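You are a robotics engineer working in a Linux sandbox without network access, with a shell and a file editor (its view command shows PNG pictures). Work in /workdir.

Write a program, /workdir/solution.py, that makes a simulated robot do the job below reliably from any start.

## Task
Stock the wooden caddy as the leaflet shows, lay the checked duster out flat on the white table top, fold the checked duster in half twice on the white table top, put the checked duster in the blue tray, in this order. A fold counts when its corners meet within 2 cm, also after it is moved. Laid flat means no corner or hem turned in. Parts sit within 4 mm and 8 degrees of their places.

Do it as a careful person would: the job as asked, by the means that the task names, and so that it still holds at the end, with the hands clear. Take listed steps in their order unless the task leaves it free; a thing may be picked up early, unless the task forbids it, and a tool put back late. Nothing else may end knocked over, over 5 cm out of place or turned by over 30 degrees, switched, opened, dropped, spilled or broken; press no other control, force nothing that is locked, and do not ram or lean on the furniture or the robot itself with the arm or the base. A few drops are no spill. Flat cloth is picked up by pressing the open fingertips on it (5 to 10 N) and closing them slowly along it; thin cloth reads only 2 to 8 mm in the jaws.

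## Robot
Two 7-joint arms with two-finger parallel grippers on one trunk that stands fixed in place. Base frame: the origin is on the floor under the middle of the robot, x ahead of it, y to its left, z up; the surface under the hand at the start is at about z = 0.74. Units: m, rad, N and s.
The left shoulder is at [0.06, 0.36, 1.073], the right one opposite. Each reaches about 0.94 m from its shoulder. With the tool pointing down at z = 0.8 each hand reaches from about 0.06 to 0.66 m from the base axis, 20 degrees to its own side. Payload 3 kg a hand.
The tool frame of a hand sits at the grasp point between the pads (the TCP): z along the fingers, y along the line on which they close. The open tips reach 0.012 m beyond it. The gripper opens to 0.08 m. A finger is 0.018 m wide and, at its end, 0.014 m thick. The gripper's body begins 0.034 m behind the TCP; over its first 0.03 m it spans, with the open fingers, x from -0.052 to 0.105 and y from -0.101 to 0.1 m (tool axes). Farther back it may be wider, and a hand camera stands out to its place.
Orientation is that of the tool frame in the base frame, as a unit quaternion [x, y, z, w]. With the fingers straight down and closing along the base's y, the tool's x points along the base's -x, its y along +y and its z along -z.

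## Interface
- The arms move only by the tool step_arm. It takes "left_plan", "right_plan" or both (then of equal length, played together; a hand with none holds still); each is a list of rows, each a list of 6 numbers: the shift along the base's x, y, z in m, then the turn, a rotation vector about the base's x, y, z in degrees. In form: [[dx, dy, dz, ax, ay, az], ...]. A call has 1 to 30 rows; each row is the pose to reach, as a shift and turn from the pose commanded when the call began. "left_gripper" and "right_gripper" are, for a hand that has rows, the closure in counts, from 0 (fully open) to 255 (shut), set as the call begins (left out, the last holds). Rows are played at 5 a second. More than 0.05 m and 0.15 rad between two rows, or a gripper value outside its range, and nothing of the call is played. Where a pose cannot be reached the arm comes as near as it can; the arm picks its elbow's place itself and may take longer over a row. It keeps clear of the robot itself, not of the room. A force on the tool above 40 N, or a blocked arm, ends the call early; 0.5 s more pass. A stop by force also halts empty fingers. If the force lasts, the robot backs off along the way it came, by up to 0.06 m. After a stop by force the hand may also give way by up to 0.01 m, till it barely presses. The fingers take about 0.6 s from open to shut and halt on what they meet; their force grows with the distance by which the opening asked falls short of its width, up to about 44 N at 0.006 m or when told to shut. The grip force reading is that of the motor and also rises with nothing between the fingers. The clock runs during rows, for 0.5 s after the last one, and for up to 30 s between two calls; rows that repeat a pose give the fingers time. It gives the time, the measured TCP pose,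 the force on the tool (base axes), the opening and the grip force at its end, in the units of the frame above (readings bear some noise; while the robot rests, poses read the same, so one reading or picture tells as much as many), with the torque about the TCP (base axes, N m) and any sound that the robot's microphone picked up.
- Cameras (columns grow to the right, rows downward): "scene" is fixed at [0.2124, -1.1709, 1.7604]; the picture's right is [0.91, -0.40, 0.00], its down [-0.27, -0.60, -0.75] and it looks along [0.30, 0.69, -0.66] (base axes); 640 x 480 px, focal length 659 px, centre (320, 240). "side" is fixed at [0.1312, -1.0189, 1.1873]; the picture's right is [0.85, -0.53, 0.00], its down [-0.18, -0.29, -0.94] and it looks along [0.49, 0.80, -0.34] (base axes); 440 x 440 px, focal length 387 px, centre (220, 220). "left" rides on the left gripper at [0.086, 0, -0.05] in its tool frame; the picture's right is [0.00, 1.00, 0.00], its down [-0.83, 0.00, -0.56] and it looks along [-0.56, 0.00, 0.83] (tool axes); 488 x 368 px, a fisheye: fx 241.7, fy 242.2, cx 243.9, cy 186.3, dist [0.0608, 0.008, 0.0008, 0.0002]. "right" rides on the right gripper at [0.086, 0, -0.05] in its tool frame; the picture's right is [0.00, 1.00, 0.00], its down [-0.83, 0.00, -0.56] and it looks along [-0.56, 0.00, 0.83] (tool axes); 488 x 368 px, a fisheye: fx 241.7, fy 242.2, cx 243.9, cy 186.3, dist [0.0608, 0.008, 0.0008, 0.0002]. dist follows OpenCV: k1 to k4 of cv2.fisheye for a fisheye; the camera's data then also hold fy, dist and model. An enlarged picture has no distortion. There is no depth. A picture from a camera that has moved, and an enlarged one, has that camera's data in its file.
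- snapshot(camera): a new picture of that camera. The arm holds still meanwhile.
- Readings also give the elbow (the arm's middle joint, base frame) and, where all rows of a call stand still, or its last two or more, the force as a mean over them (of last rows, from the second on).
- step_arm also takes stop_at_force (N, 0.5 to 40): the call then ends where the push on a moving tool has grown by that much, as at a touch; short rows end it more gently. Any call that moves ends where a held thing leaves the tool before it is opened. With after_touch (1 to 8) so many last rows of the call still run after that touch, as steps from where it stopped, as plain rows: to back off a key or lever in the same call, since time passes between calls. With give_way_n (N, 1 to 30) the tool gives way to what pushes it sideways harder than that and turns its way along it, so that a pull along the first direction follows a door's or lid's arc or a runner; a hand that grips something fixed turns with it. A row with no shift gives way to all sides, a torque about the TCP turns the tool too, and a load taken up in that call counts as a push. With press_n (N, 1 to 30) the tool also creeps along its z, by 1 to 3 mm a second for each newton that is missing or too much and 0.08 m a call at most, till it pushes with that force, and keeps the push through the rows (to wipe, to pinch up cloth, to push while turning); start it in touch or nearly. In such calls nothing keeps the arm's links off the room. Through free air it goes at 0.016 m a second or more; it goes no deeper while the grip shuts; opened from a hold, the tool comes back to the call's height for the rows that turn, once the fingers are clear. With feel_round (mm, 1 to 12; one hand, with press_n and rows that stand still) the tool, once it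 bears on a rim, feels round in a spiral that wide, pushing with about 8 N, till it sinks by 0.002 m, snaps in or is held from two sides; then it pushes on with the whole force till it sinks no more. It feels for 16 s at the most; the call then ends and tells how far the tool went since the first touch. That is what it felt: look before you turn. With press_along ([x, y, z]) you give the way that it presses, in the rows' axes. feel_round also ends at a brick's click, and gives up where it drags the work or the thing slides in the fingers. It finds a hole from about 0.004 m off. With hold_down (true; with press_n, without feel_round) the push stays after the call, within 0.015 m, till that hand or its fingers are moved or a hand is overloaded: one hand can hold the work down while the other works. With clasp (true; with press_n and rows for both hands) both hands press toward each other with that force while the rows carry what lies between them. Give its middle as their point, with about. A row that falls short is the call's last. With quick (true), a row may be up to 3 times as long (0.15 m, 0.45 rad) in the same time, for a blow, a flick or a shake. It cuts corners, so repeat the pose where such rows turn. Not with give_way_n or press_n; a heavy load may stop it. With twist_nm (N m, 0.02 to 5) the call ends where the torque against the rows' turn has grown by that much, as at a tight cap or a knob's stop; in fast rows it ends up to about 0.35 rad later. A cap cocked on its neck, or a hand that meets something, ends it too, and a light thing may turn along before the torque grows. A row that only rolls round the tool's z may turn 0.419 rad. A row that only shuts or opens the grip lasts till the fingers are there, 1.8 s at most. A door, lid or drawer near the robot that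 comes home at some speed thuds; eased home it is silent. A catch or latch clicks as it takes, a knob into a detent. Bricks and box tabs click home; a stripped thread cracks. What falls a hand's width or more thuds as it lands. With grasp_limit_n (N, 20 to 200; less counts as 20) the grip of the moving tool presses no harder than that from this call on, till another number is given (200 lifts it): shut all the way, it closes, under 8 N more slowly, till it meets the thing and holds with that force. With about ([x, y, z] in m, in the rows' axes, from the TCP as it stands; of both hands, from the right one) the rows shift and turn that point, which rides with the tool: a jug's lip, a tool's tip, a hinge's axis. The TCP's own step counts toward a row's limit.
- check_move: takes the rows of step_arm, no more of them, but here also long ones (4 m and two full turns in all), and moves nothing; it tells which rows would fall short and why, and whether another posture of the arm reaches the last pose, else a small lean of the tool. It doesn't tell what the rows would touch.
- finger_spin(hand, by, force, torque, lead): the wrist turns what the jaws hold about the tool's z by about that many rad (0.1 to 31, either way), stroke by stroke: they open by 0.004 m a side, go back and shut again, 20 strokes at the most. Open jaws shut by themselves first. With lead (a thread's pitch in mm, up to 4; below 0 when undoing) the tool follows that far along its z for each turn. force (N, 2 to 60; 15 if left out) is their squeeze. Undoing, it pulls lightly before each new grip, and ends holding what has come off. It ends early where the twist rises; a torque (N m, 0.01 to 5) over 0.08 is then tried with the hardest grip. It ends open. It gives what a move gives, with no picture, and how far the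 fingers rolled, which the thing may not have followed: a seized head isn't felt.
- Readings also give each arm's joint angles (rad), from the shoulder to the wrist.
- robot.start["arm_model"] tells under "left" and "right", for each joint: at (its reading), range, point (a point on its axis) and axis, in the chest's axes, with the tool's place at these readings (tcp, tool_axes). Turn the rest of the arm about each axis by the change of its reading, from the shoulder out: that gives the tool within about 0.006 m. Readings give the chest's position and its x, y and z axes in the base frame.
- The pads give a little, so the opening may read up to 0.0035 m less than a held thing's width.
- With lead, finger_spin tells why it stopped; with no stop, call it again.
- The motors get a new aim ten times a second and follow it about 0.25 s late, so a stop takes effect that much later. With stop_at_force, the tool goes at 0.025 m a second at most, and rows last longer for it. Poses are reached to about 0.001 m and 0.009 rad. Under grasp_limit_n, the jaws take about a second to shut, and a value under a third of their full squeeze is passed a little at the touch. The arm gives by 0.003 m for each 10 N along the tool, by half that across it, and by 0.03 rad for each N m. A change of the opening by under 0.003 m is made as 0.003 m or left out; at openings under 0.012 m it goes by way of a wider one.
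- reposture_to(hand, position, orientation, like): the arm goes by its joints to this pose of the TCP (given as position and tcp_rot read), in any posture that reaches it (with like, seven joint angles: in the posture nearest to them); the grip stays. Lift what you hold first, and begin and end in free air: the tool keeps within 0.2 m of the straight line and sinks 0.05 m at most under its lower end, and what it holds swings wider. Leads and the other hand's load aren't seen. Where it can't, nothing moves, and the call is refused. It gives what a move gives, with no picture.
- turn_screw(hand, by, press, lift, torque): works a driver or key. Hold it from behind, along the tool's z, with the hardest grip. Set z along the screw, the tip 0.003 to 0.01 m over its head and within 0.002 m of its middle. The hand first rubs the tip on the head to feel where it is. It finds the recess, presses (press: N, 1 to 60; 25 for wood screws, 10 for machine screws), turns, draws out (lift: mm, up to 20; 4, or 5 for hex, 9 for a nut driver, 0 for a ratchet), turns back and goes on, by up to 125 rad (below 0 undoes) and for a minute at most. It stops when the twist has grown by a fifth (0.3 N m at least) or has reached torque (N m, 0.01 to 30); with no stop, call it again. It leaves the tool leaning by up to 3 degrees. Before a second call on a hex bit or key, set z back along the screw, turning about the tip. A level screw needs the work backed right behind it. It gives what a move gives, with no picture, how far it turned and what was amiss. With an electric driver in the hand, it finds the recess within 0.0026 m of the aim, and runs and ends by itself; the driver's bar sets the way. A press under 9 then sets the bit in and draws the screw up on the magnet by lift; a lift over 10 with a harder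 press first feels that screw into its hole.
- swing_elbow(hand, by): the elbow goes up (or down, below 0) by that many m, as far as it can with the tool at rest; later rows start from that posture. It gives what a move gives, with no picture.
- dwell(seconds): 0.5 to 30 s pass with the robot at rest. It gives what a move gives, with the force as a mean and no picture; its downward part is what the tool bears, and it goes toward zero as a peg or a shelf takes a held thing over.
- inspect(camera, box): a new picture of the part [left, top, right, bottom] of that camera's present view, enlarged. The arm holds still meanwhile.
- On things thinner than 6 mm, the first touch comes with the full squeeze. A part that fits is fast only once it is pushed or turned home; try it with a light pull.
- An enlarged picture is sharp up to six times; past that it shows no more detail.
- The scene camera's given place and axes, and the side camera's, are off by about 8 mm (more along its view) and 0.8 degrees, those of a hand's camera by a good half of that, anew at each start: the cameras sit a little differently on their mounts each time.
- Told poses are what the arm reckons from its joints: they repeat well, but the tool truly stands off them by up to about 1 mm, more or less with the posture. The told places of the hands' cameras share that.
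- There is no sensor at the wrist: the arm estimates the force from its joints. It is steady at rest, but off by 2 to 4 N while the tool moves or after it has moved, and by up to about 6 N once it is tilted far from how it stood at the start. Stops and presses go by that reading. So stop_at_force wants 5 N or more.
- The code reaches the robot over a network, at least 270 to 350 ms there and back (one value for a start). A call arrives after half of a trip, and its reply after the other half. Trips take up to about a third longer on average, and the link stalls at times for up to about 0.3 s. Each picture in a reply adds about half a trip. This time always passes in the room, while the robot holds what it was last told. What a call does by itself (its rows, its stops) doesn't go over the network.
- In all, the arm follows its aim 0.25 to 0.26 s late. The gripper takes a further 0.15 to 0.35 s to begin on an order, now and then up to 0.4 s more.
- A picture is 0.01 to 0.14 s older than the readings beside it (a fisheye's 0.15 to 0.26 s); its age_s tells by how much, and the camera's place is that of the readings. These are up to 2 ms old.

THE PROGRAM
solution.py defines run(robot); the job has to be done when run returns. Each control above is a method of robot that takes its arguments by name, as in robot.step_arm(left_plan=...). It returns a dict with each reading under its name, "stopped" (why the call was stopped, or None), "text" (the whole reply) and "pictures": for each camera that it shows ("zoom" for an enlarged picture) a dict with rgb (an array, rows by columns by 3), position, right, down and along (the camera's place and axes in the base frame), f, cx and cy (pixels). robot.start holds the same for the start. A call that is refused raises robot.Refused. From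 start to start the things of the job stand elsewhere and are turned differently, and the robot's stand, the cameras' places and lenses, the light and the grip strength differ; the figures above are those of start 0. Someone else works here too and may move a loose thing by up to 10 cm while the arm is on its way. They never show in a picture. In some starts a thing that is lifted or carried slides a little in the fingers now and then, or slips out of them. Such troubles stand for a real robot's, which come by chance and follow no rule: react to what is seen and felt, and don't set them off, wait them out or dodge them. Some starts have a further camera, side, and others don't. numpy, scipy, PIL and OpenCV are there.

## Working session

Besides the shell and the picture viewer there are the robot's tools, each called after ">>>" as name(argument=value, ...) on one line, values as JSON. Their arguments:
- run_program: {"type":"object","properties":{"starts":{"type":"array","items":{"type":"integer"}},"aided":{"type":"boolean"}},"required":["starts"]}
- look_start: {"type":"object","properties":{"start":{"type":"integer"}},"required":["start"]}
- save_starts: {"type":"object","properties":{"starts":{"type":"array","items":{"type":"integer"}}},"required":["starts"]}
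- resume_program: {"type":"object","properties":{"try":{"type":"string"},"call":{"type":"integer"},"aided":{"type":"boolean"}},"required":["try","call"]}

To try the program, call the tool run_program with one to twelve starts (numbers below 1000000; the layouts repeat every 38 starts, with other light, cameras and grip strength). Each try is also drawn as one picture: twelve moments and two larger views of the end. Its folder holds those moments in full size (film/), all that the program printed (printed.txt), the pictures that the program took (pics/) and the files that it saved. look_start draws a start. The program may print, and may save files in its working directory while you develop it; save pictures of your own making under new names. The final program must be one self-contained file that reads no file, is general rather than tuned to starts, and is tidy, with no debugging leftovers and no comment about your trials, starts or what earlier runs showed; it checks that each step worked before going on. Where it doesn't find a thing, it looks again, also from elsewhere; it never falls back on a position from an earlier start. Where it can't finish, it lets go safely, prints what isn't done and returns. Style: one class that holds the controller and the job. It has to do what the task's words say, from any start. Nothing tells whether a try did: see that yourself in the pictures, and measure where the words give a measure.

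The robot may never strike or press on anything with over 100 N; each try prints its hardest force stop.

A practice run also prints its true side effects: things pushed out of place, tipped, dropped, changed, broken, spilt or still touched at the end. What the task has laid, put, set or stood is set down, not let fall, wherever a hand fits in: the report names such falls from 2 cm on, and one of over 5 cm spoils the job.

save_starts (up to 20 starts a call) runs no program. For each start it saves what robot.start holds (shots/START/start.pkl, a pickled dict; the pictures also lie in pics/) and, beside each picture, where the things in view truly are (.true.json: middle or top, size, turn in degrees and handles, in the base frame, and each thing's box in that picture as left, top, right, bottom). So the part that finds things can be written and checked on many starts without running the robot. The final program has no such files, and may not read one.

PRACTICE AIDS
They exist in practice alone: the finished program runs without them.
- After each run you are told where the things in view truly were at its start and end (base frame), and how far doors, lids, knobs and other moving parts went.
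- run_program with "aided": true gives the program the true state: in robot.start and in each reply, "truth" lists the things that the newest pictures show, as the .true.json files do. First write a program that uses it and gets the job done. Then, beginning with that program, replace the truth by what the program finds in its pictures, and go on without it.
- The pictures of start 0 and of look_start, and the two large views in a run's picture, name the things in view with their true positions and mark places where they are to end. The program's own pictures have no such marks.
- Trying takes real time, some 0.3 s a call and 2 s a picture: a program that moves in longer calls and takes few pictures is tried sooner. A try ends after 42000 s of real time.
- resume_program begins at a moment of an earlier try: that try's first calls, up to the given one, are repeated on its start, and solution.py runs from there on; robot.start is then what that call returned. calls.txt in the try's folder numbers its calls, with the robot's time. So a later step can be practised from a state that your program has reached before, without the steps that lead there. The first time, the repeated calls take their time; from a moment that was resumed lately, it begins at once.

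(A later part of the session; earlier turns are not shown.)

>>> run_program(starts=[78,102,103,110,112,116,140,141,148,150], aided=true)

```text
start 78: the program ran to its end; ended at 2796 s after 1465 calls; force stops 0; side effects: none; picture: runs/082_start78/film.png
truly, at the start (base frame, m): wooden caddy middle [0.654, 0.505, 0.78], turned -78.0 degrees; white sleeving spool middle [0.438, 0.516, 0.762], turned -82.0 degrees; red sleeving spool middle [0.506, 0.689, 0.762], turned -5.0 degrees; yellow sleeving spool middle [0.484, 0.337, 0.762], turned 147.0 degrees; green sleeving spool middle [0.64, 0.674, 0.762], turned -92.0 degrees; blue terminal pot middle [0.64, 0.25, 0.764], turned -131.0 degrees; red terminal pot middle [0.447, 0.443, 0.764], turned -82.0 degrees; yellow terminal pot middle [0.745, 0.616, 0.764], turned -55.0 degrees; amber tape roll middle [0.373, 0.582, 0.749], turned -9.0 degrees; amber tape roll middle [0.5, 0.611, 0.749], turned 97.0 degrees; amber tape roll middle [0.526, 0.471, 0.749], turned 26.0 degrees; checked duster middle [0.682, 0.139, 0.765], its own corners [[0.568, 0.217, 0.741], [0.648, 0.15, 0.741], [0.817, 0.047, 0.743], [0.631, 0.051, 0.741]], 21% lying open; white table top top [0.785, 0.116, 0.74], turned -78.0 degrees; tray top [0.754, -0.284, 0.744], turned -69.0 degrees
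truly, at the end (base frame, m): wooden caddy middle [0.654, 0.505, 0.78], turned -78.0 degrees; white sleeving spool middle [0.438, 0.516, 0.762], turned -82.0 degrees; red sleeving spool middle [0.506, 0.689, 0.762], turned -5.0 degrees; yellow sleeving spool middle [0.484, 0.337, 0.762], turned 147.0 degrees; green sleeving spool middle [0.64, 0.674, 0.762], turned -92.0 degrees; blue terminal pot middle [0.641, 0.25, 0.764], turned -131.0 degrees; red terminal pot middle [0.447, 0.443, 0.764], turned -82.0 degrees; yellow terminal pot middle [0.745, 0.616, 0.764], turned -55.0 degrees; amber tape roll middle [0.373, 0.582, 0.749], turned -9.0 degrees; amber tape roll middle [0.5, 0.611, 0.749], turned 97.0 degrees; amber tape roll middle [0.526, 0.471, 0.749], turned 26.0 degrees; checked duster middle [0.656, -0.052, 0.742], its own corners [[0.768, 0.182, 0.741], [0.46, 0.113, 0.744], [0.545, -0.287, 0.741], [0.853, -0.214, 0.741]], 98% lying open; white table top top [0.785, 0.116, 0.74], turned -78.0 degrees; tray top [0.751, -0.443, 0.744], turned -78.0 degrees

start 102: the program ran to its end; ended at 71 s after 43 calls; force stops 0; side effects: none; picture: runs/082_start102/film.png
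truly, at the start (base frame, m): wooden caddy middle [0.782, 0.559, 0.78], turned -95.0 degrees; white sleeving spool middle [0.588, 0.732, 0.762], turned 26.0 degrees; red sleeving spool middle [0.668, 0.803, 0.762], turned -114.0 degrees; yellow sleeving spool middle [0.482, 0.417, 0.762], turned 78.0 degrees; green sleeving spool middle [0.528, 0.502, 0.762], turned 34.0 degrees; blue terminal pot middle [0.717, 0.329, 0.764], turned -19.0 degrees; red terminal pot middle [0.627, 0.43, 0.764], turned -148.0 degrees; yellow terminal pot middle [0.796, 0.754, 0.764], turned 120.0 degrees; amber tape roll middle [0.679, 0.724, 0.749], turned 13.0 degrees; amber tape roll middle [0.645, 0.518, 0.749], turned -144.0 degrees; amber tape roll middle [0.51, 0.61, 0.749], turned 90.0 degrees; checked duster middle [0.609, 0.156, 0.765], its own corners [[0.53, 0.277, 0.744], [0.603, 0.167, 0.741], [0.688, 0.049, 0.741], [0.545, 0.156, 0.773]], 17% lying open; white table top top [0.718, 0.175, 0.74], turned -97.0 degrees; tray top [0.595, -0.086, 0.744], turned -105.0 degrees; blue tray middle [0.595, -0.086, 0.757], turned -105.0 degrees
truly, at the end (base frame, m): wooden caddy middle [0.782, 0.559, 0.78], turned -95.0 degrees; white sleeving spool middle [0.588, 0.732, 0.762], turned 26.0 degrees; red sleeving spool middle [0.668, 0.803, 0.762], turned -114.0 degrees; yellow sleeving spool middle [0.482, 0.417, 0.762], turned 78.0 degrees; green sleeving spool middle [0.528, 0.502, 0.762], turned 34.0 degrees; blue terminal pot middle [0.717, 0.329, 0.764], turned -19.0 degrees; red terminal pot middle [0.627, 0.43, 0.764], turned -148.0 degrees; yellow terminal pot middle [0.796, 0.754, 0.764], turned 120.0 degrees; amber tape roll middle [0.679, 0.724, 0.749], turned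 13.0 degrees; amber tape roll middle [0.645, 0.518, 0.749], turned -144.0 degrees; amber tape roll middle [0.51, 0.61, 0.749], turned 90.0 degrees; checked duster middle [0.609, 0.156, 0.765], its own corners [[0.53, 0.277, 0.744], [0.603, 0.167, 0.741], [0.688, 0.049, 0.741], [0.545, 0.156, 0.773]], 17% lying open; white table top top [0.718, 0.175, 0.74], turned -97.0 degrees; tray top [0.595, -0.086, 0.744], turned -105.0 degrees; caddy leaflet middle [0.976, 0.567, 0.873], turned -99.0 degrees

start 103: the program ran to its end; ended at 918 s after 365 calls; force stops 0; side effects: none; picture: runs/082_start103/film.png
truly, at the start (base frame, m): wooden caddy middle [0.587, 0.651, 0.78], turned -92.0 degrees; white sleeving spool middle [0.384, 0.587, 0.762], turned -143.0 degrees; red sleeving spool middle [0.547, 0.883, 0.762], turned 137.0 degrees; yellow sleeving spool middle [0.56, 0.394, 0.762], turned -38.0 degrees; green sleeving spool middle [0.41, 0.507, 0.762], turned 175.0 degrees; blue terminal pot middle [0.469, 0.359, 0.764], turned -94.0 degrees; red terminal pot middle [0.333, 0.43, 0.764], turned 128.0 degrees; yellow terminal pot middle [0.637, 0.85, 0.764], turned 167.0 degrees; amber tape roll middle [0.351, 0.684, 0.749], turned 53.0 degrees; amber tape roll middle [0.439, 0.669, 0.749], turned -78.0 degrees; amber tape roll middle [0.373, 0.782, 0.749], turned -77.0 degrees; checked duster middle [0.618, 0.264, 0.769], its own corners [[0.507, 0.338, 0.745], [0.609, 0.275, 0.741], [0.702, 0.213, 0.741], [0.583, 0.271, 0.807]], 15% lying open; white table top top [0.713, 0.261, 0.74], turned -78.0 degrees; tray top [0.76, -0.068, 0.744], turned -99.0 degrees; blue tray middle [0.76, -0.068, 0.757], turned -99.0 degrees
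truly, at the end (base frame, m): wooden caddy middle [0.587, 0.651, 0.78], turned -92.0 degrees; white sleeving spool middle [0.384, 0.587, 0.762], turned -143.0 degrees; red sleeving spool middle [0.547, 0.883, 0.762], turned 137.0 degrees; yellow sleeving spool middle [0.56, 0.394, 0.762], turned -38.0 degrees; green sleeving spool middle [0.41, 0.507, 0.762], turned 175.0 degrees; blue terminal pot middle [0.469, 0.359, 0.764], turned -94.0 degrees; red terminal pot middle [0.333, 0.43, 0.764], turned 128.0 degrees; yellow terminal pot middle [0.637, 0.85, 0.764], turned 167.0 degrees; amber tape roll middle [0.351, 0.684, 0.749], turned 53.0 degrees; amber tape roll middle [0.439, 0.669, 0.749], turned -78.0 degrees; amber tape roll middle [0.373, 0.782, 0.749], turned -77.0 degrees; checked duster middle [0.603, 0.013, 0.743], its own corners [[0.404, 0.175, 0.741], [0.687, 0.192, 0.741], [0.789, -0.108, 0.741], [0.54, -0.121, 0.741]], 86% lying open; white table top top [0.713, 0.261, 0.74], turned -78.0 degrees; tray top [0.678, -0.3, 0.744], turned -78.0 degrees; blue tray middle [0.678, -0.3, 0.757], turned -78.0 degrees

start 110: the program ran to its end; ended at 2281 s after 884 calls; force stops 0; side effects: none; picture: runs/082_start110/film.png
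truly, at the start (base frame, m): wooden caddy middle [0.583, 0.498, 0.78], turned -84.0 degrees; white sleeving spool middle [0.422, 0.678, 0.762], turned 2.0 degrees; red sleeving spool middle [0.338, 0.407, 0.762], turned 130.0 degrees; yellow sleeving spool middle [0.523, 0.293, 0.762], turned 134.0 degrees; green sleeving spool middle [0.435, 0.422, 0.762], turned 30.0 degrees; blue terminal pot middle [0.426, 0.219, 0.764], turned 130.0 degrees; red terminal pot middle [0.356, 0.329, 0.764], turned -94.0 degrees; yellow terminal pot middle [0.347, 0.612, 0.764], turned -7.0 degrees; amber tape roll middle [0.303, 0.492, 0.749], turned 161.0 degrees; amber tape roll middle [0.389, 0.544, 0.749], turned -90.0 degrees; amber tape roll middle [0.62, 0.704, 0.749], turned -160.0 degrees; checked duster middle [0.631, 0.011, 0.766], its own corners [[0.51, 0.058, 0.741], [0.594, 0.01, 0.741], [0.739, -0.057, 0.741], [0.566, -0.049, 0.743]], 21% lying open; white table top top [0.691, 0.121, 0.74], turned -77.0 degrees; tray top [0.722, -0.334, 0.744], turned -72.0 degrees; blue tray middle [0.722, -0.334, 0.757], turned -72.0 degrees
truly, at the end (base frame, m): wooden caddy middle [0.583, 0.498, 0.78], turned -84.0 degrees; white sleeving spool middle [0.422, 0.678, 0.762], turned 2.0 degrees; red sleeving spool middle [0.338, 0.407, 0.762], turned 130.0 degrees; yellow sleeving spool middle [0.523, 0.293, 0.762], turned 134.0 degrees; green sleeving spool middle [0.435, 0.422, 0.762], turned 30.0 degrees; blue terminal pot middle [0.426, 0.219, 0.764], turned 130.0 degrees; red terminal pot middle [0.356, 0.329, 0.764], turned -94.0 degrees; yellow terminal pot middle [0.347, 0.612, 0.764], turned -7.0 degrees; amber tape roll middle [0.303, 0.492, 0.749], turned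 161.0 degrees; amber tape roll middle [0.389, 0.544, 0.749], turned -90.0 degrees; amber tape roll middle [0.62, 0.704, 0.749], turned -160.0 degrees; checked duster middle [0.466, -0.056, 0.734], its own corners [[0.509, 0.159, 0.751], [0.314, 0.057, 0.686], [0.406, -0.272, 0.675], [0.591, -0.238, 0.742]], 68% lying open; white table top top [0.691, 0.121, 0.74], turned -77.0 degrees; tray top [0.664, -0.439, 0.744], turned -77.0 degrees; blue tray middle [0.664, -0.439, 0.757], turned -77.0 degrees

start 112: the program ran to its end; ended at 575 s after 244 calls; force stops 4, the hardest at 55 N; side effects: none; picture: runs/082_start112/film.png
truly, at the start (base frame, m): wooden caddy middle [0.524, 0.586, 0.78], turned -80.0 degrees; white sleeving spool middle [0.29, 0.568, 0.762], turned 12.0 degrees; red sleeving spool middle [0.619, 0.653, 0.762], turned 105.0 degrees; yellow sleeving spool middle [0.464, 0.369, 0.762], turned -92.0 degrees; green sleeving spool middle [0.564, 0.361, 0.762], turned 143.0 degrees; blue terminal pot middle [0.326, 0.469, 0.764], turned 124.0 degrees; red terminal pot middle [0.373, 0.572, 0.764], turned 175.0 degrees; yellow terminal pot middle [0.34, 0.634, 0.764], turned 173.0 degrees; amber tape roll middle [0.294, 0.713, 0.749], turned 153.0 degrees; amber tape roll middle [0.474, 0.279, 0.749], turned 67.0 degrees; amber tape roll middle [0.429, 0.752, 0.749], turned -175.0 degrees; checked duster middle [0.538, 0.12, 0.77], its own corners [[0.413, 0.137, 0.745], [0.528, 0.117, 0.741], [0.637, 0.133, 0.741], [0.482, 0.077, 0.741]], 17% lying open; white table top top [0.663, 0.178, 0.74], turned -78.0 degrees; tray top [0.62, -0.163, 0.744], turned -103.0 degrees; blue tray middle [0.62, -0.163, 0.757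], turned -103.0 degrees
truly, at the end (base frame, m): wooden caddy middle [0.524, 0.586, 0.78], turned -80.0 degrees; white sleeving spool middle [0.29, 0.568, 0.762], turned 12.0 degrees; red sleeving spool middle [0.619, 0.653, 0.762], turned 105.0 degrees; yellow sleeving spool middle [0.464, 0.369, 0.762], turned -92.0 degrees; green sleeving spool middle [0.564, 0.361, 0.762], turned 143.0 degrees; blue terminal pot middle [0.326, 0.469, 0.764], turned 124.0 degrees; red terminal pot middle [0.373, 0.572, 0.764], turned 175.0 degrees; yellow terminal pot middle [0.34, 0.634, 0.764], turned 173.0 degrees; amber tape roll middle [0.294, 0.713, 0.749], turned 153.0 degrees; amber tape roll middle [0.474, 0.279, 0.749], turned 67.0 degrees; amber tape roll middle [0.429, 0.752, 0.749], turned -175.0 degrees; checked duster middle [0.537, -0.015, 0.741], its own corners [[0.732, -0.186, 0.741], [0.423, -0.244, 0.741], [0.339, 0.152, 0.742], [0.648, 0.213, 0.741]], 100% lying open; white table top top [0.663, 0.178, 0.74], turned -78.0 degrees; tray top [0.621, -0.381, 0.744], turned -78.0 degrees; blue tray middle [0.621, -0.381, 0.757], turned -78.0 degrees

start 116: the program ran to its end; ended at 722 s after 270 calls; force stops 0; side effects: none; picture: runs/082_start116/film.png
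truly, at the start (base frame, m): wooden caddy middle [0.654, 0.505, 0.78], turned -78.0 degrees; white sleeving spool middle [0.438, 0.516, 0.762], turned -82.0 degrees; red sleeving spool middle [0.506, 0.689, 0.762], turned -5.0 degrees; yellow sleeving spool middle [0.484, 0.337, 0.762], turned 147.0 degrees; green sleeving spool middle [0.64, 0.674, 0.762], turned -92.0 degrees; blue terminal pot middle [0.64, 0.25, 0.764], turned -131.0 degrees; red terminal pot middle [0.447, 0.443, 0.764], turned -82.0 degrees; yellow terminal pot middle [0.745, 0.616, 0.764], turned -55.0 degrees; amber tape roll middle [0.373, 0.582, 0.749], turned -9.0 degrees; amber tape roll middle [0.5, 0.611, 0.749], turned 97.0 degrees; amber tape roll middle [0.526, 0.471, 0.749], turned 26.0 degrees; checked duster middle [0.682, 0.139, 0.765], its own corners [[0.568, 0.217, 0.741], [0.648, 0.15, 0.741], [0.817, 0.047, 0.743], [0.631, 0.051, 0.741]], 21% lying open; white table top top [0.785, 0.116, 0.74], turned -78.0 degrees; tray top [0.754, -0.284, 0.744], turned -69.0 degrees
truly, at the end (base frame, m): wooden caddy middle [0.654, 0.505, 0.78], turned -78.0 degrees; white sleeving spool middle [0.438, 0.516, 0.762], turned -82.0 degrees; red sleeving spool middle [0.506, 0.689, 0.762], turned -5.0 degrees; yellow sleeving spool middle [0.484, 0.337, 0.762], turned 147.0 degrees; green sleeving spool middle [0.64, 0.674, 0.762], turned -92.0 degrees; blue terminal pot middle [0.641, 0.25, 0.764], turned -131.0 degrees; red terminal pot middle [0.447, 0.443, 0.764], turned -82.0 degrees; yellow terminal pot middle [0.745, 0.616, 0.764], turned -55.0 degrees; amber tape roll middle [0.373, 0.582, 0.749], turned -9.0 degrees; amber tape roll middle [0.5, 0.611, 0.749], turned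 97.0 degrees; amber tape roll middle [0.526, 0.471, 0.749], turned 26.0 degrees; checked duster middle [0.638, 0.221, 0.75], its own corners [[0.892, 0.242, 0.752], [0.682, 0.018, 0.741], [0.41, 0.164, 0.743], [0.536, 0.411, 0.741]], 70% lying open; white table top top [0.785, 0.116, 0.74], turned -78.0 degrees; tray top [0.739, -0.445, 0.744], turned -79.0 degrees; caddy leaflet middle [0.925, 0.516, 0.873], turned -77.0 degrees

start 140: the program ran to its end; ended at 72 s after 43 calls; force stops 0; side effects: none; picture: runs/082_start140/film.png
truly, at the start (base frame, m): wooden caddy middle [0.782, 0.559, 0.78], turned -95.0 degrees; white sleeving spool middle [0.588, 0.732, 0.762], turned 26.0 degrees; red sleeving spool middle [0.668, 0.803, 0.762], turned -114.0 degrees; yellow sleeving spool middle [0.482, 0.417, 0.762], turned 78.0 degrees; green sleeving spool middle [0.528, 0.502, 0.762], turned 34.0 degrees; blue terminal pot middle [0.717, 0.329, 0.764], turned -19.0 degrees; red terminal pot middle [0.627, 0.43, 0.764], turned -148.0 degrees; yellow terminal pot middle [0.796, 0.754, 0.764], turned 120.0 degrees; amber tape roll middle [0.679, 0.724, 0.749], turned 13.0 degrees; amber tape roll middle [0.645, 0.518, 0.749], turned -144.0 degrees; amber tape roll middle [0.51, 0.61, 0.749], turned 90.0 degrees; checked duster middle [0.609, 0.156, 0.765], its own corners [[0.53, 0.277, 0.744], [0.603, 0.167, 0.741], [0.688, 0.049, 0.741], [0.545, 0.156, 0.773]], 17% lying open; white table top top [0.719, 0.175, 0.74], turned -97.0 degrees; tray top [0.595, -0.086, 0.744], turned -105.0 degrees; blue tray middle [0.595, -0.086, 0.757], turned -105.0 degrees
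truly, at the end (base frame, m): wooden caddy middle [0.782, 0.559, 0.78], turned -95.0 degrees; white sleeving spool middle [0.588, 0.732, 0.762], turned 26.0 degrees; red sleeving spool middle [0.668, 0.803, 0.762], turned -114.0 degrees; yellow sleeving spool middle [0.482, 0.417, 0.762], turned 78.0 degrees; green sleeving spool middle [0.528, 0.502, 0.762], turned 34.0 degrees; blue terminal pot middle [0.717, 0.329, 0.764], turned -19.0 degrees; red terminal pot middle [0.627, 0.43, 0.764], turned -148.0 degrees; yellow terminal pot middle [0.796, 0.754, 0.764], turned 120.0 degrees; amber tape roll middle [0.679, 0.724, 0.749], turned 13.0 degrees; amber tape roll middle [0.645, 0.518, 0.749], turned -144.0 degrees; amber tape roll middle [0.51, 0.61, 0.749], turned 90.0 degrees; checked duster middle [0.609, 0.156, 0.765], its own corners [[0.53, 0.277, 0.744], [0.603, 0.167, 0.741], [0.688, 0.049, 0.741], [0.545, 0.156, 0.773]], 17% lying open; white table top top [0.719, 0.175, 0.74], turned -97.0 degrees; tray top [0.595, -0.086, 0.744], turned -105.0 degrees; caddy leaflet middle [0.976, 0.567, 0.873], turned -99.0 degrees

start 141: the program ran to its end; ended at 2328 s after 871 calls; force stops 0; side effects: none; picture: runs/082_start141/film.png
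truly, at the start (base frame, m): wooden caddy middle [0.587, 0.651, 0.78], turned -92.0 degrees; white sleeving spool middle [0.384, 0.587, 0.762], turned -143.0 degrees; red sleeving spool middle [0.547, 0.883, 0.762], turned 137.0 degrees; yellow sleeving spool middle [0.56, 0.394, 0.762], turned -38.0 degrees; green sleeving spool middle [0.41, 0.507, 0.762], turned 175.0 degrees; blue terminal pot middle [0.469, 0.359, 0.764], turned -94.0 degrees; red terminal pot middle [0.333, 0.43, 0.764], turned 128.0 degrees; yellow terminal pot middle [0.637, 0.85, 0.764], turned 167.0 degrees; amber tape roll middle [0.351, 0.684, 0.749], turned 53.0 degrees; amber tape roll middle [0.439, 0.669, 0.749], turned -78.0 degrees; amber tape roll middle [0.373, 0.782, 0.749], turned -77.0 degrees; checked duster middle [0.618, 0.264, 0.769], its own corners [[0.507, 0.338, 0.745], [0.609, 0.275, 0.741], [0.702, 0.213, 0.741], [0.583, 0.271, 0.807]], 15% lying open; white table top top [0.713, 0.261, 0.74], turned -78.0 degrees; tray top [0.76, -0.068, 0.744], turned -99.0 degrees; blue tray middle [0.76, -0.068, 0.757], turned -99.0 degrees
truly, at the end (base frame, m): wooden caddy middle [0.587, 0.651, 0.78], turned -92.0 degrees; white sleeving spool middle [0.384, 0.587, 0.762], turned -143.0 degrees; red sleeving spool middle [0.547, 0.883, 0.762], turned 137.0 degrees; yellow sleeving spool middle [0.56, 0.394, 0.762], turned -38.0 degrees; green sleeving spool middle [0.41, 0.507, 0.762], turned 175.0 degrees; blue terminal pot middle [0.469, 0.359, 0.764], turned -94.0 degrees; red terminal pot middle [0.333, 0.43, 0.764], turned 128.0 degrees; yellow terminal pot middle [0.637, 0.85, 0.764], turned 167.0 degrees; amber tape roll middle [0.351, 0.684, 0.749], turned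 53.0 degrees; amber tape roll middle [0.439, 0.669, 0.749], turned -78.0 degrees; amber tape roll middle [0.373, 0.782, 0.749], turned -77.0 degrees; checked duster middle [0.562, 0.025, 0.743], its own corners [[0.451, 0.169, 0.753], [0.493, -0.141, 0.741], [0.498, -0.152, 0.741], [0.454, 0.152, 0.766]], 50% lying open; white table top top [0.713, 0.261, 0.74], turned -78.0 degrees; tray top [0.679, -0.3, 0.744], turned -79.0 degrees

start 148: the program ran to its end; ended at 1592 s after 618 calls; force stops 0; side effects: none; picture: runs/082_start148/film.png
truly, at the start (base frame, m): wooden caddy middle [0.583, 0.498, 0.78], turned -84.0 degrees; white sleeving spool middle [0.422, 0.678, 0.762], turned 2.0 degrees; red sleeving spool middle [0.338, 0.408, 0.762], turned 130.0 degrees; yellow sleeving spool middle [0.523, 0.294, 0.762], turned 134.0 degrees; green sleeving spool middle [0.435, 0.422, 0.762], turned 30.0 degrees; blue terminal pot middle [0.426, 0.219, 0.764], turned 130.0 degrees; red terminal pot middle [0.356, 0.329, 0.764], turned -94.0 degrees; yellow terminal pot middle [0.346, 0.612, 0.764], turned -7.0 degrees; amber tape roll middle [0.302, 0.492, 0.749], turned 161.0 degrees; amber tape roll middle [0.388, 0.544, 0.749], turned -90.0 degrees; amber tape roll middle [0.619, 0.704, 0.749], turned -160.0 degrees; checked duster middle [0.631, 0.011, 0.766], its own corners [[0.51, 0.058, 0.741], [0.594, 0.01, 0.741], [0.739, -0.057, 0.741], [0.566, -0.049, 0.743]], 21% lying open; white table top top [0.691, 0.121, 0.74], turned -77.0 degrees; tray top [0.722, -0.334, 0.744], turned -72.0 degrees
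truly, at the end (base frame, m): wooden caddy middle [0.583, 0.498, 0.78], turned -84.0 degrees; white sleeving spool middle [0.422, 0.678, 0.762], turned 2.0 degrees; red sleeving spool middle [0.338, 0.408, 0.762], turned 130.0 degrees; yellow sleeving spool middle [0.523, 0.294, 0.762], turned 134.0 degrees; green sleeving spool middle [0.435, 0.422, 0.762], turned 30.0 degrees; blue terminal pot middle [0.426, 0.219, 0.764], turned 130.0 degrees; red terminal pot middle [0.356, 0.329, 0.764], turned -94.0 degrees; yellow terminal pot middle [0.346, 0.612, 0.764], turned -7.0 degrees; amber tape roll middle [0.302, 0.492, 0.749], turned 161.0 degrees; amber tape roll middle [0.388, 0.544, 0.749], turned -90.0 degrees; amber tape roll middle [0.619, 0.704, 0.749], turned -160.0 degrees; checked duster middle [0.611, -0.022, 0.742], its own corners [[0.786, -0.147, 0.741], [0.717, 0.161, 0.741], [0.379, 0.088, 0.741], [0.444, -0.216, 0.741]], 91% lying open; white table top top [0.691, 0.121, 0.74], turned -77.0 degrees; tray top [0.659, -0.437, 0.744], turned -78.0 degrees; blue tray middle [0.659, -0.437, 0.757], turned -78.0 degrees

start 150: the program ran to its end; ended at 1085 s after 408 calls; force stops 0; side effects: none; picture: runs/082_start150/film.png
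truly, at the start (base frame, m): wooden caddy middle [0.525, 0.586, 0.78], turned -80.0 degrees; white sleeving spool middle [0.29, 0.568, 0.762], turned 12.0 degrees; red sleeving spool middle [0.62, 0.653, 0.762], turned 105.0 degrees; yellow sleeving spool middle [0.464, 0.368, 0.762], turned -92.0 degrees; green sleeving spool middle [0.565, 0.361, 0.762], turned 143.0 degrees; blue terminal pot middle [0.326, 0.468, 0.764], turned 124.0 degrees; red terminal pot middle [0.374, 0.572, 0.764], turned 175.0 degrees; yellow terminal pot middle [0.34, 0.633, 0.764], turned 173.0 degrees; amber tape roll middle [0.294, 0.713, 0.749], turned 153.0 degrees; amber tape roll middle [0.474, 0.279, 0.749], turned 67.0 degrees; amber tape roll middle [0.429, 0.752, 0.749], turned -175.0 degrees; checked duster middle [0.538, 0.12, 0.77], its own corners [[0.413, 0.137, 0.745], [0.528, 0.116, 0.741], [0.637, 0.132, 0.741], [0.482, 0.077, 0.741]], 17% lying open; white table top top [0.664, 0.178, 0.74], turned -78.0 degrees; tray top [0.62, -0.164, 0.744], turned -104.0 degrees; blue tray middle [0.62, -0.164, 0.757], turned -104.0 degrees
truly, at the end (base frame, m): wooden caddy middle [0.525, 0.586, 0.78], turned -80.0 degrees; white sleeving spool middle [0.29, 0.568, 0.762], turned 12.0 degrees; red sleeving spool middle [0.62, 0.653, 0.762], turned 105.0 degrees; yellow sleeving spool middle [0.464, 0.368, 0.762], turned -92.0 degrees; green sleeving spool middle [0.565, 0.361, 0.762], turned 143.0 degrees; blue terminal pot middle [0.326, 0.468, 0.764], turned 124.0 degrees; red terminal pot middle [0.374, 0.572, 0.764], turned 175.0 degrees; yellow terminal pot middle [0.34, 0.633, 0.764], turned 173.0 degrees; amber tape roll middle [0.294, 0.713, 0.749], turned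 153.0 degrees; amber tape roll middle [0.474, 0.279, 0.749], turned 67.0 degrees; amber tape roll middle [0.429, 0.752, 0.749], turned -175.0 degrees; checked duster middle [0.534, -0.013, 0.742], its own corners [[0.731, -0.183, 0.741], [0.421, -0.246, 0.741], [0.338, 0.154, 0.744], [0.637, 0.22, 0.741]], 100% lying open; white table top top [0.664, 0.178, 0.74], turned -78.0 degrees; tray top [0.625, -0.382, 0.744], turned -78.0 degrees; blue tray middle [0.625, -0.382, 0.757], turned -78.0 degrees
```

```bash
cd /workdir; grep "RESULT" runs/082_*/log.txt | sed 's/runs.082_start//; s/.log.txt: *RESULT//; s/ *FOLD s80 p8//; s/| h.*| e/| e/; s/max.*//' | sort -k2,2n
```

```text
110 0 27 30 | s 0,-1 -5,-2 | p -1,-2 -5,-4 w4,4 | e 4,-4 4,3
141 0 18 33 | s 5,3 14,3 | p 6,15 20,15 w5,4 | e 10,7 26,12
103 1 8 21 | s 0,-4 -22,-16 | p 0,0 -18,-12 w4,4 | e 6,-6 -5,-16
110 1 38 23 | s -2,1 0,0 | p 17,4 9,3 w3,4 | e 7,0 2,0
141 1 30 38 | s 9,2 3,0 | p 12,6 4,2 w3,13 | e 27,13 10,4
141 2 40 21 | s 7,0 2,-2 | p 0,-5 -6,-9 w5,5 | e -1,-5 -11,-13
148 3 8 35 
150 3 10 87 
110 4 7 24 | s -1,-7 -13,-10 | p 0,-15 -7,-18 w3,4 | e 3,-13 0,-8
148 4 22 26 | s -13,4 7,5 | p -20,13 -2,13 w6,4 | e -16,11 -1,4
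```

```bash
cd /workdir && ls && ls src dev tools runs | head -150 && wc -l src/*.py
```

```text
dev
pics
runs
shots
solution.py
src
src_060
src_074
src_078
src_080
start0
tools
view
dev:
base.py
c1.py
c10.py
c11.py
c12.py
c13.py
c14.py
c15.py
c16.py
c17.py
c18.py
c19.py
c2.py
c20.py
c21.py
c22.py
c23.py
c3.py
c4.py
c5.py
c6.py
c7.py
c8.py
c9.py
cam.py
d1.py
d2.py
d3.py
d4.py
e1.py
e10.py
e11.py
e12.py
e2.py
e3.py
e4.py
e5.py
e6.py
e7.py
e8.py
e9.py
f1.py
f2.py
f3.py
f4.py
f5.py
f6.py
f7.py
h.py
hook.py
kin.py
r1.py
r2.py
r3.py
r4.py
states.py

runs:
003_start0
004_start0
005_start20
005_start5
006_start1
006_start14
006_start21
006_start4
006_start7
006_start8
007_start35
007_start9
008_start13
009_start13
009_start2
009_start21
009_start34
010_start34
011_start34
012_start34
013_start34
014_start34
015_start34
016_start34
017_start0
017_start10
017_start18
017_start27
017_start35
017_start9
018_start0
018_start149
018_start18
019_start0
019_start18
019_start6
020_start0
020_start1
020_start2
020_start3
020_start4
020_start5
020_start6
020_start7
020_start8
020_start9
021_start1
021_start2
021_start7
021_start8
022_start1
022_start2
022_start7
022_start8
023_start0
023_start12
023_start18
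023_start3
023_start33
023_start6
024_start34
025_start34
026_start34
027_start34
028_start34
029_start34
030_start34
031_start34
032_start34
033_start34
034_start34
035_start34
036_start34
037_start34
038_start34
039_start34
040_start0
041_start0
042_start0
043_start0
044_start0
045_start0
046_start0
047_start0
048_start0
049_start0
050_start0
051_start0
052_start0
053_start0
054_start0
    80 src/a_head.py
   565 src/b_geometry.py
   343 src/c_control.py
   248 src/d_see.py
   255 src/e_parts.py
   270 src/f_stock.py
    55 src/g_look.py
   186 src/h_cloth.py
   131 src/i_flat.py
   128 src/j_fold.py
    40 src/k_run.py
  2301 total
```

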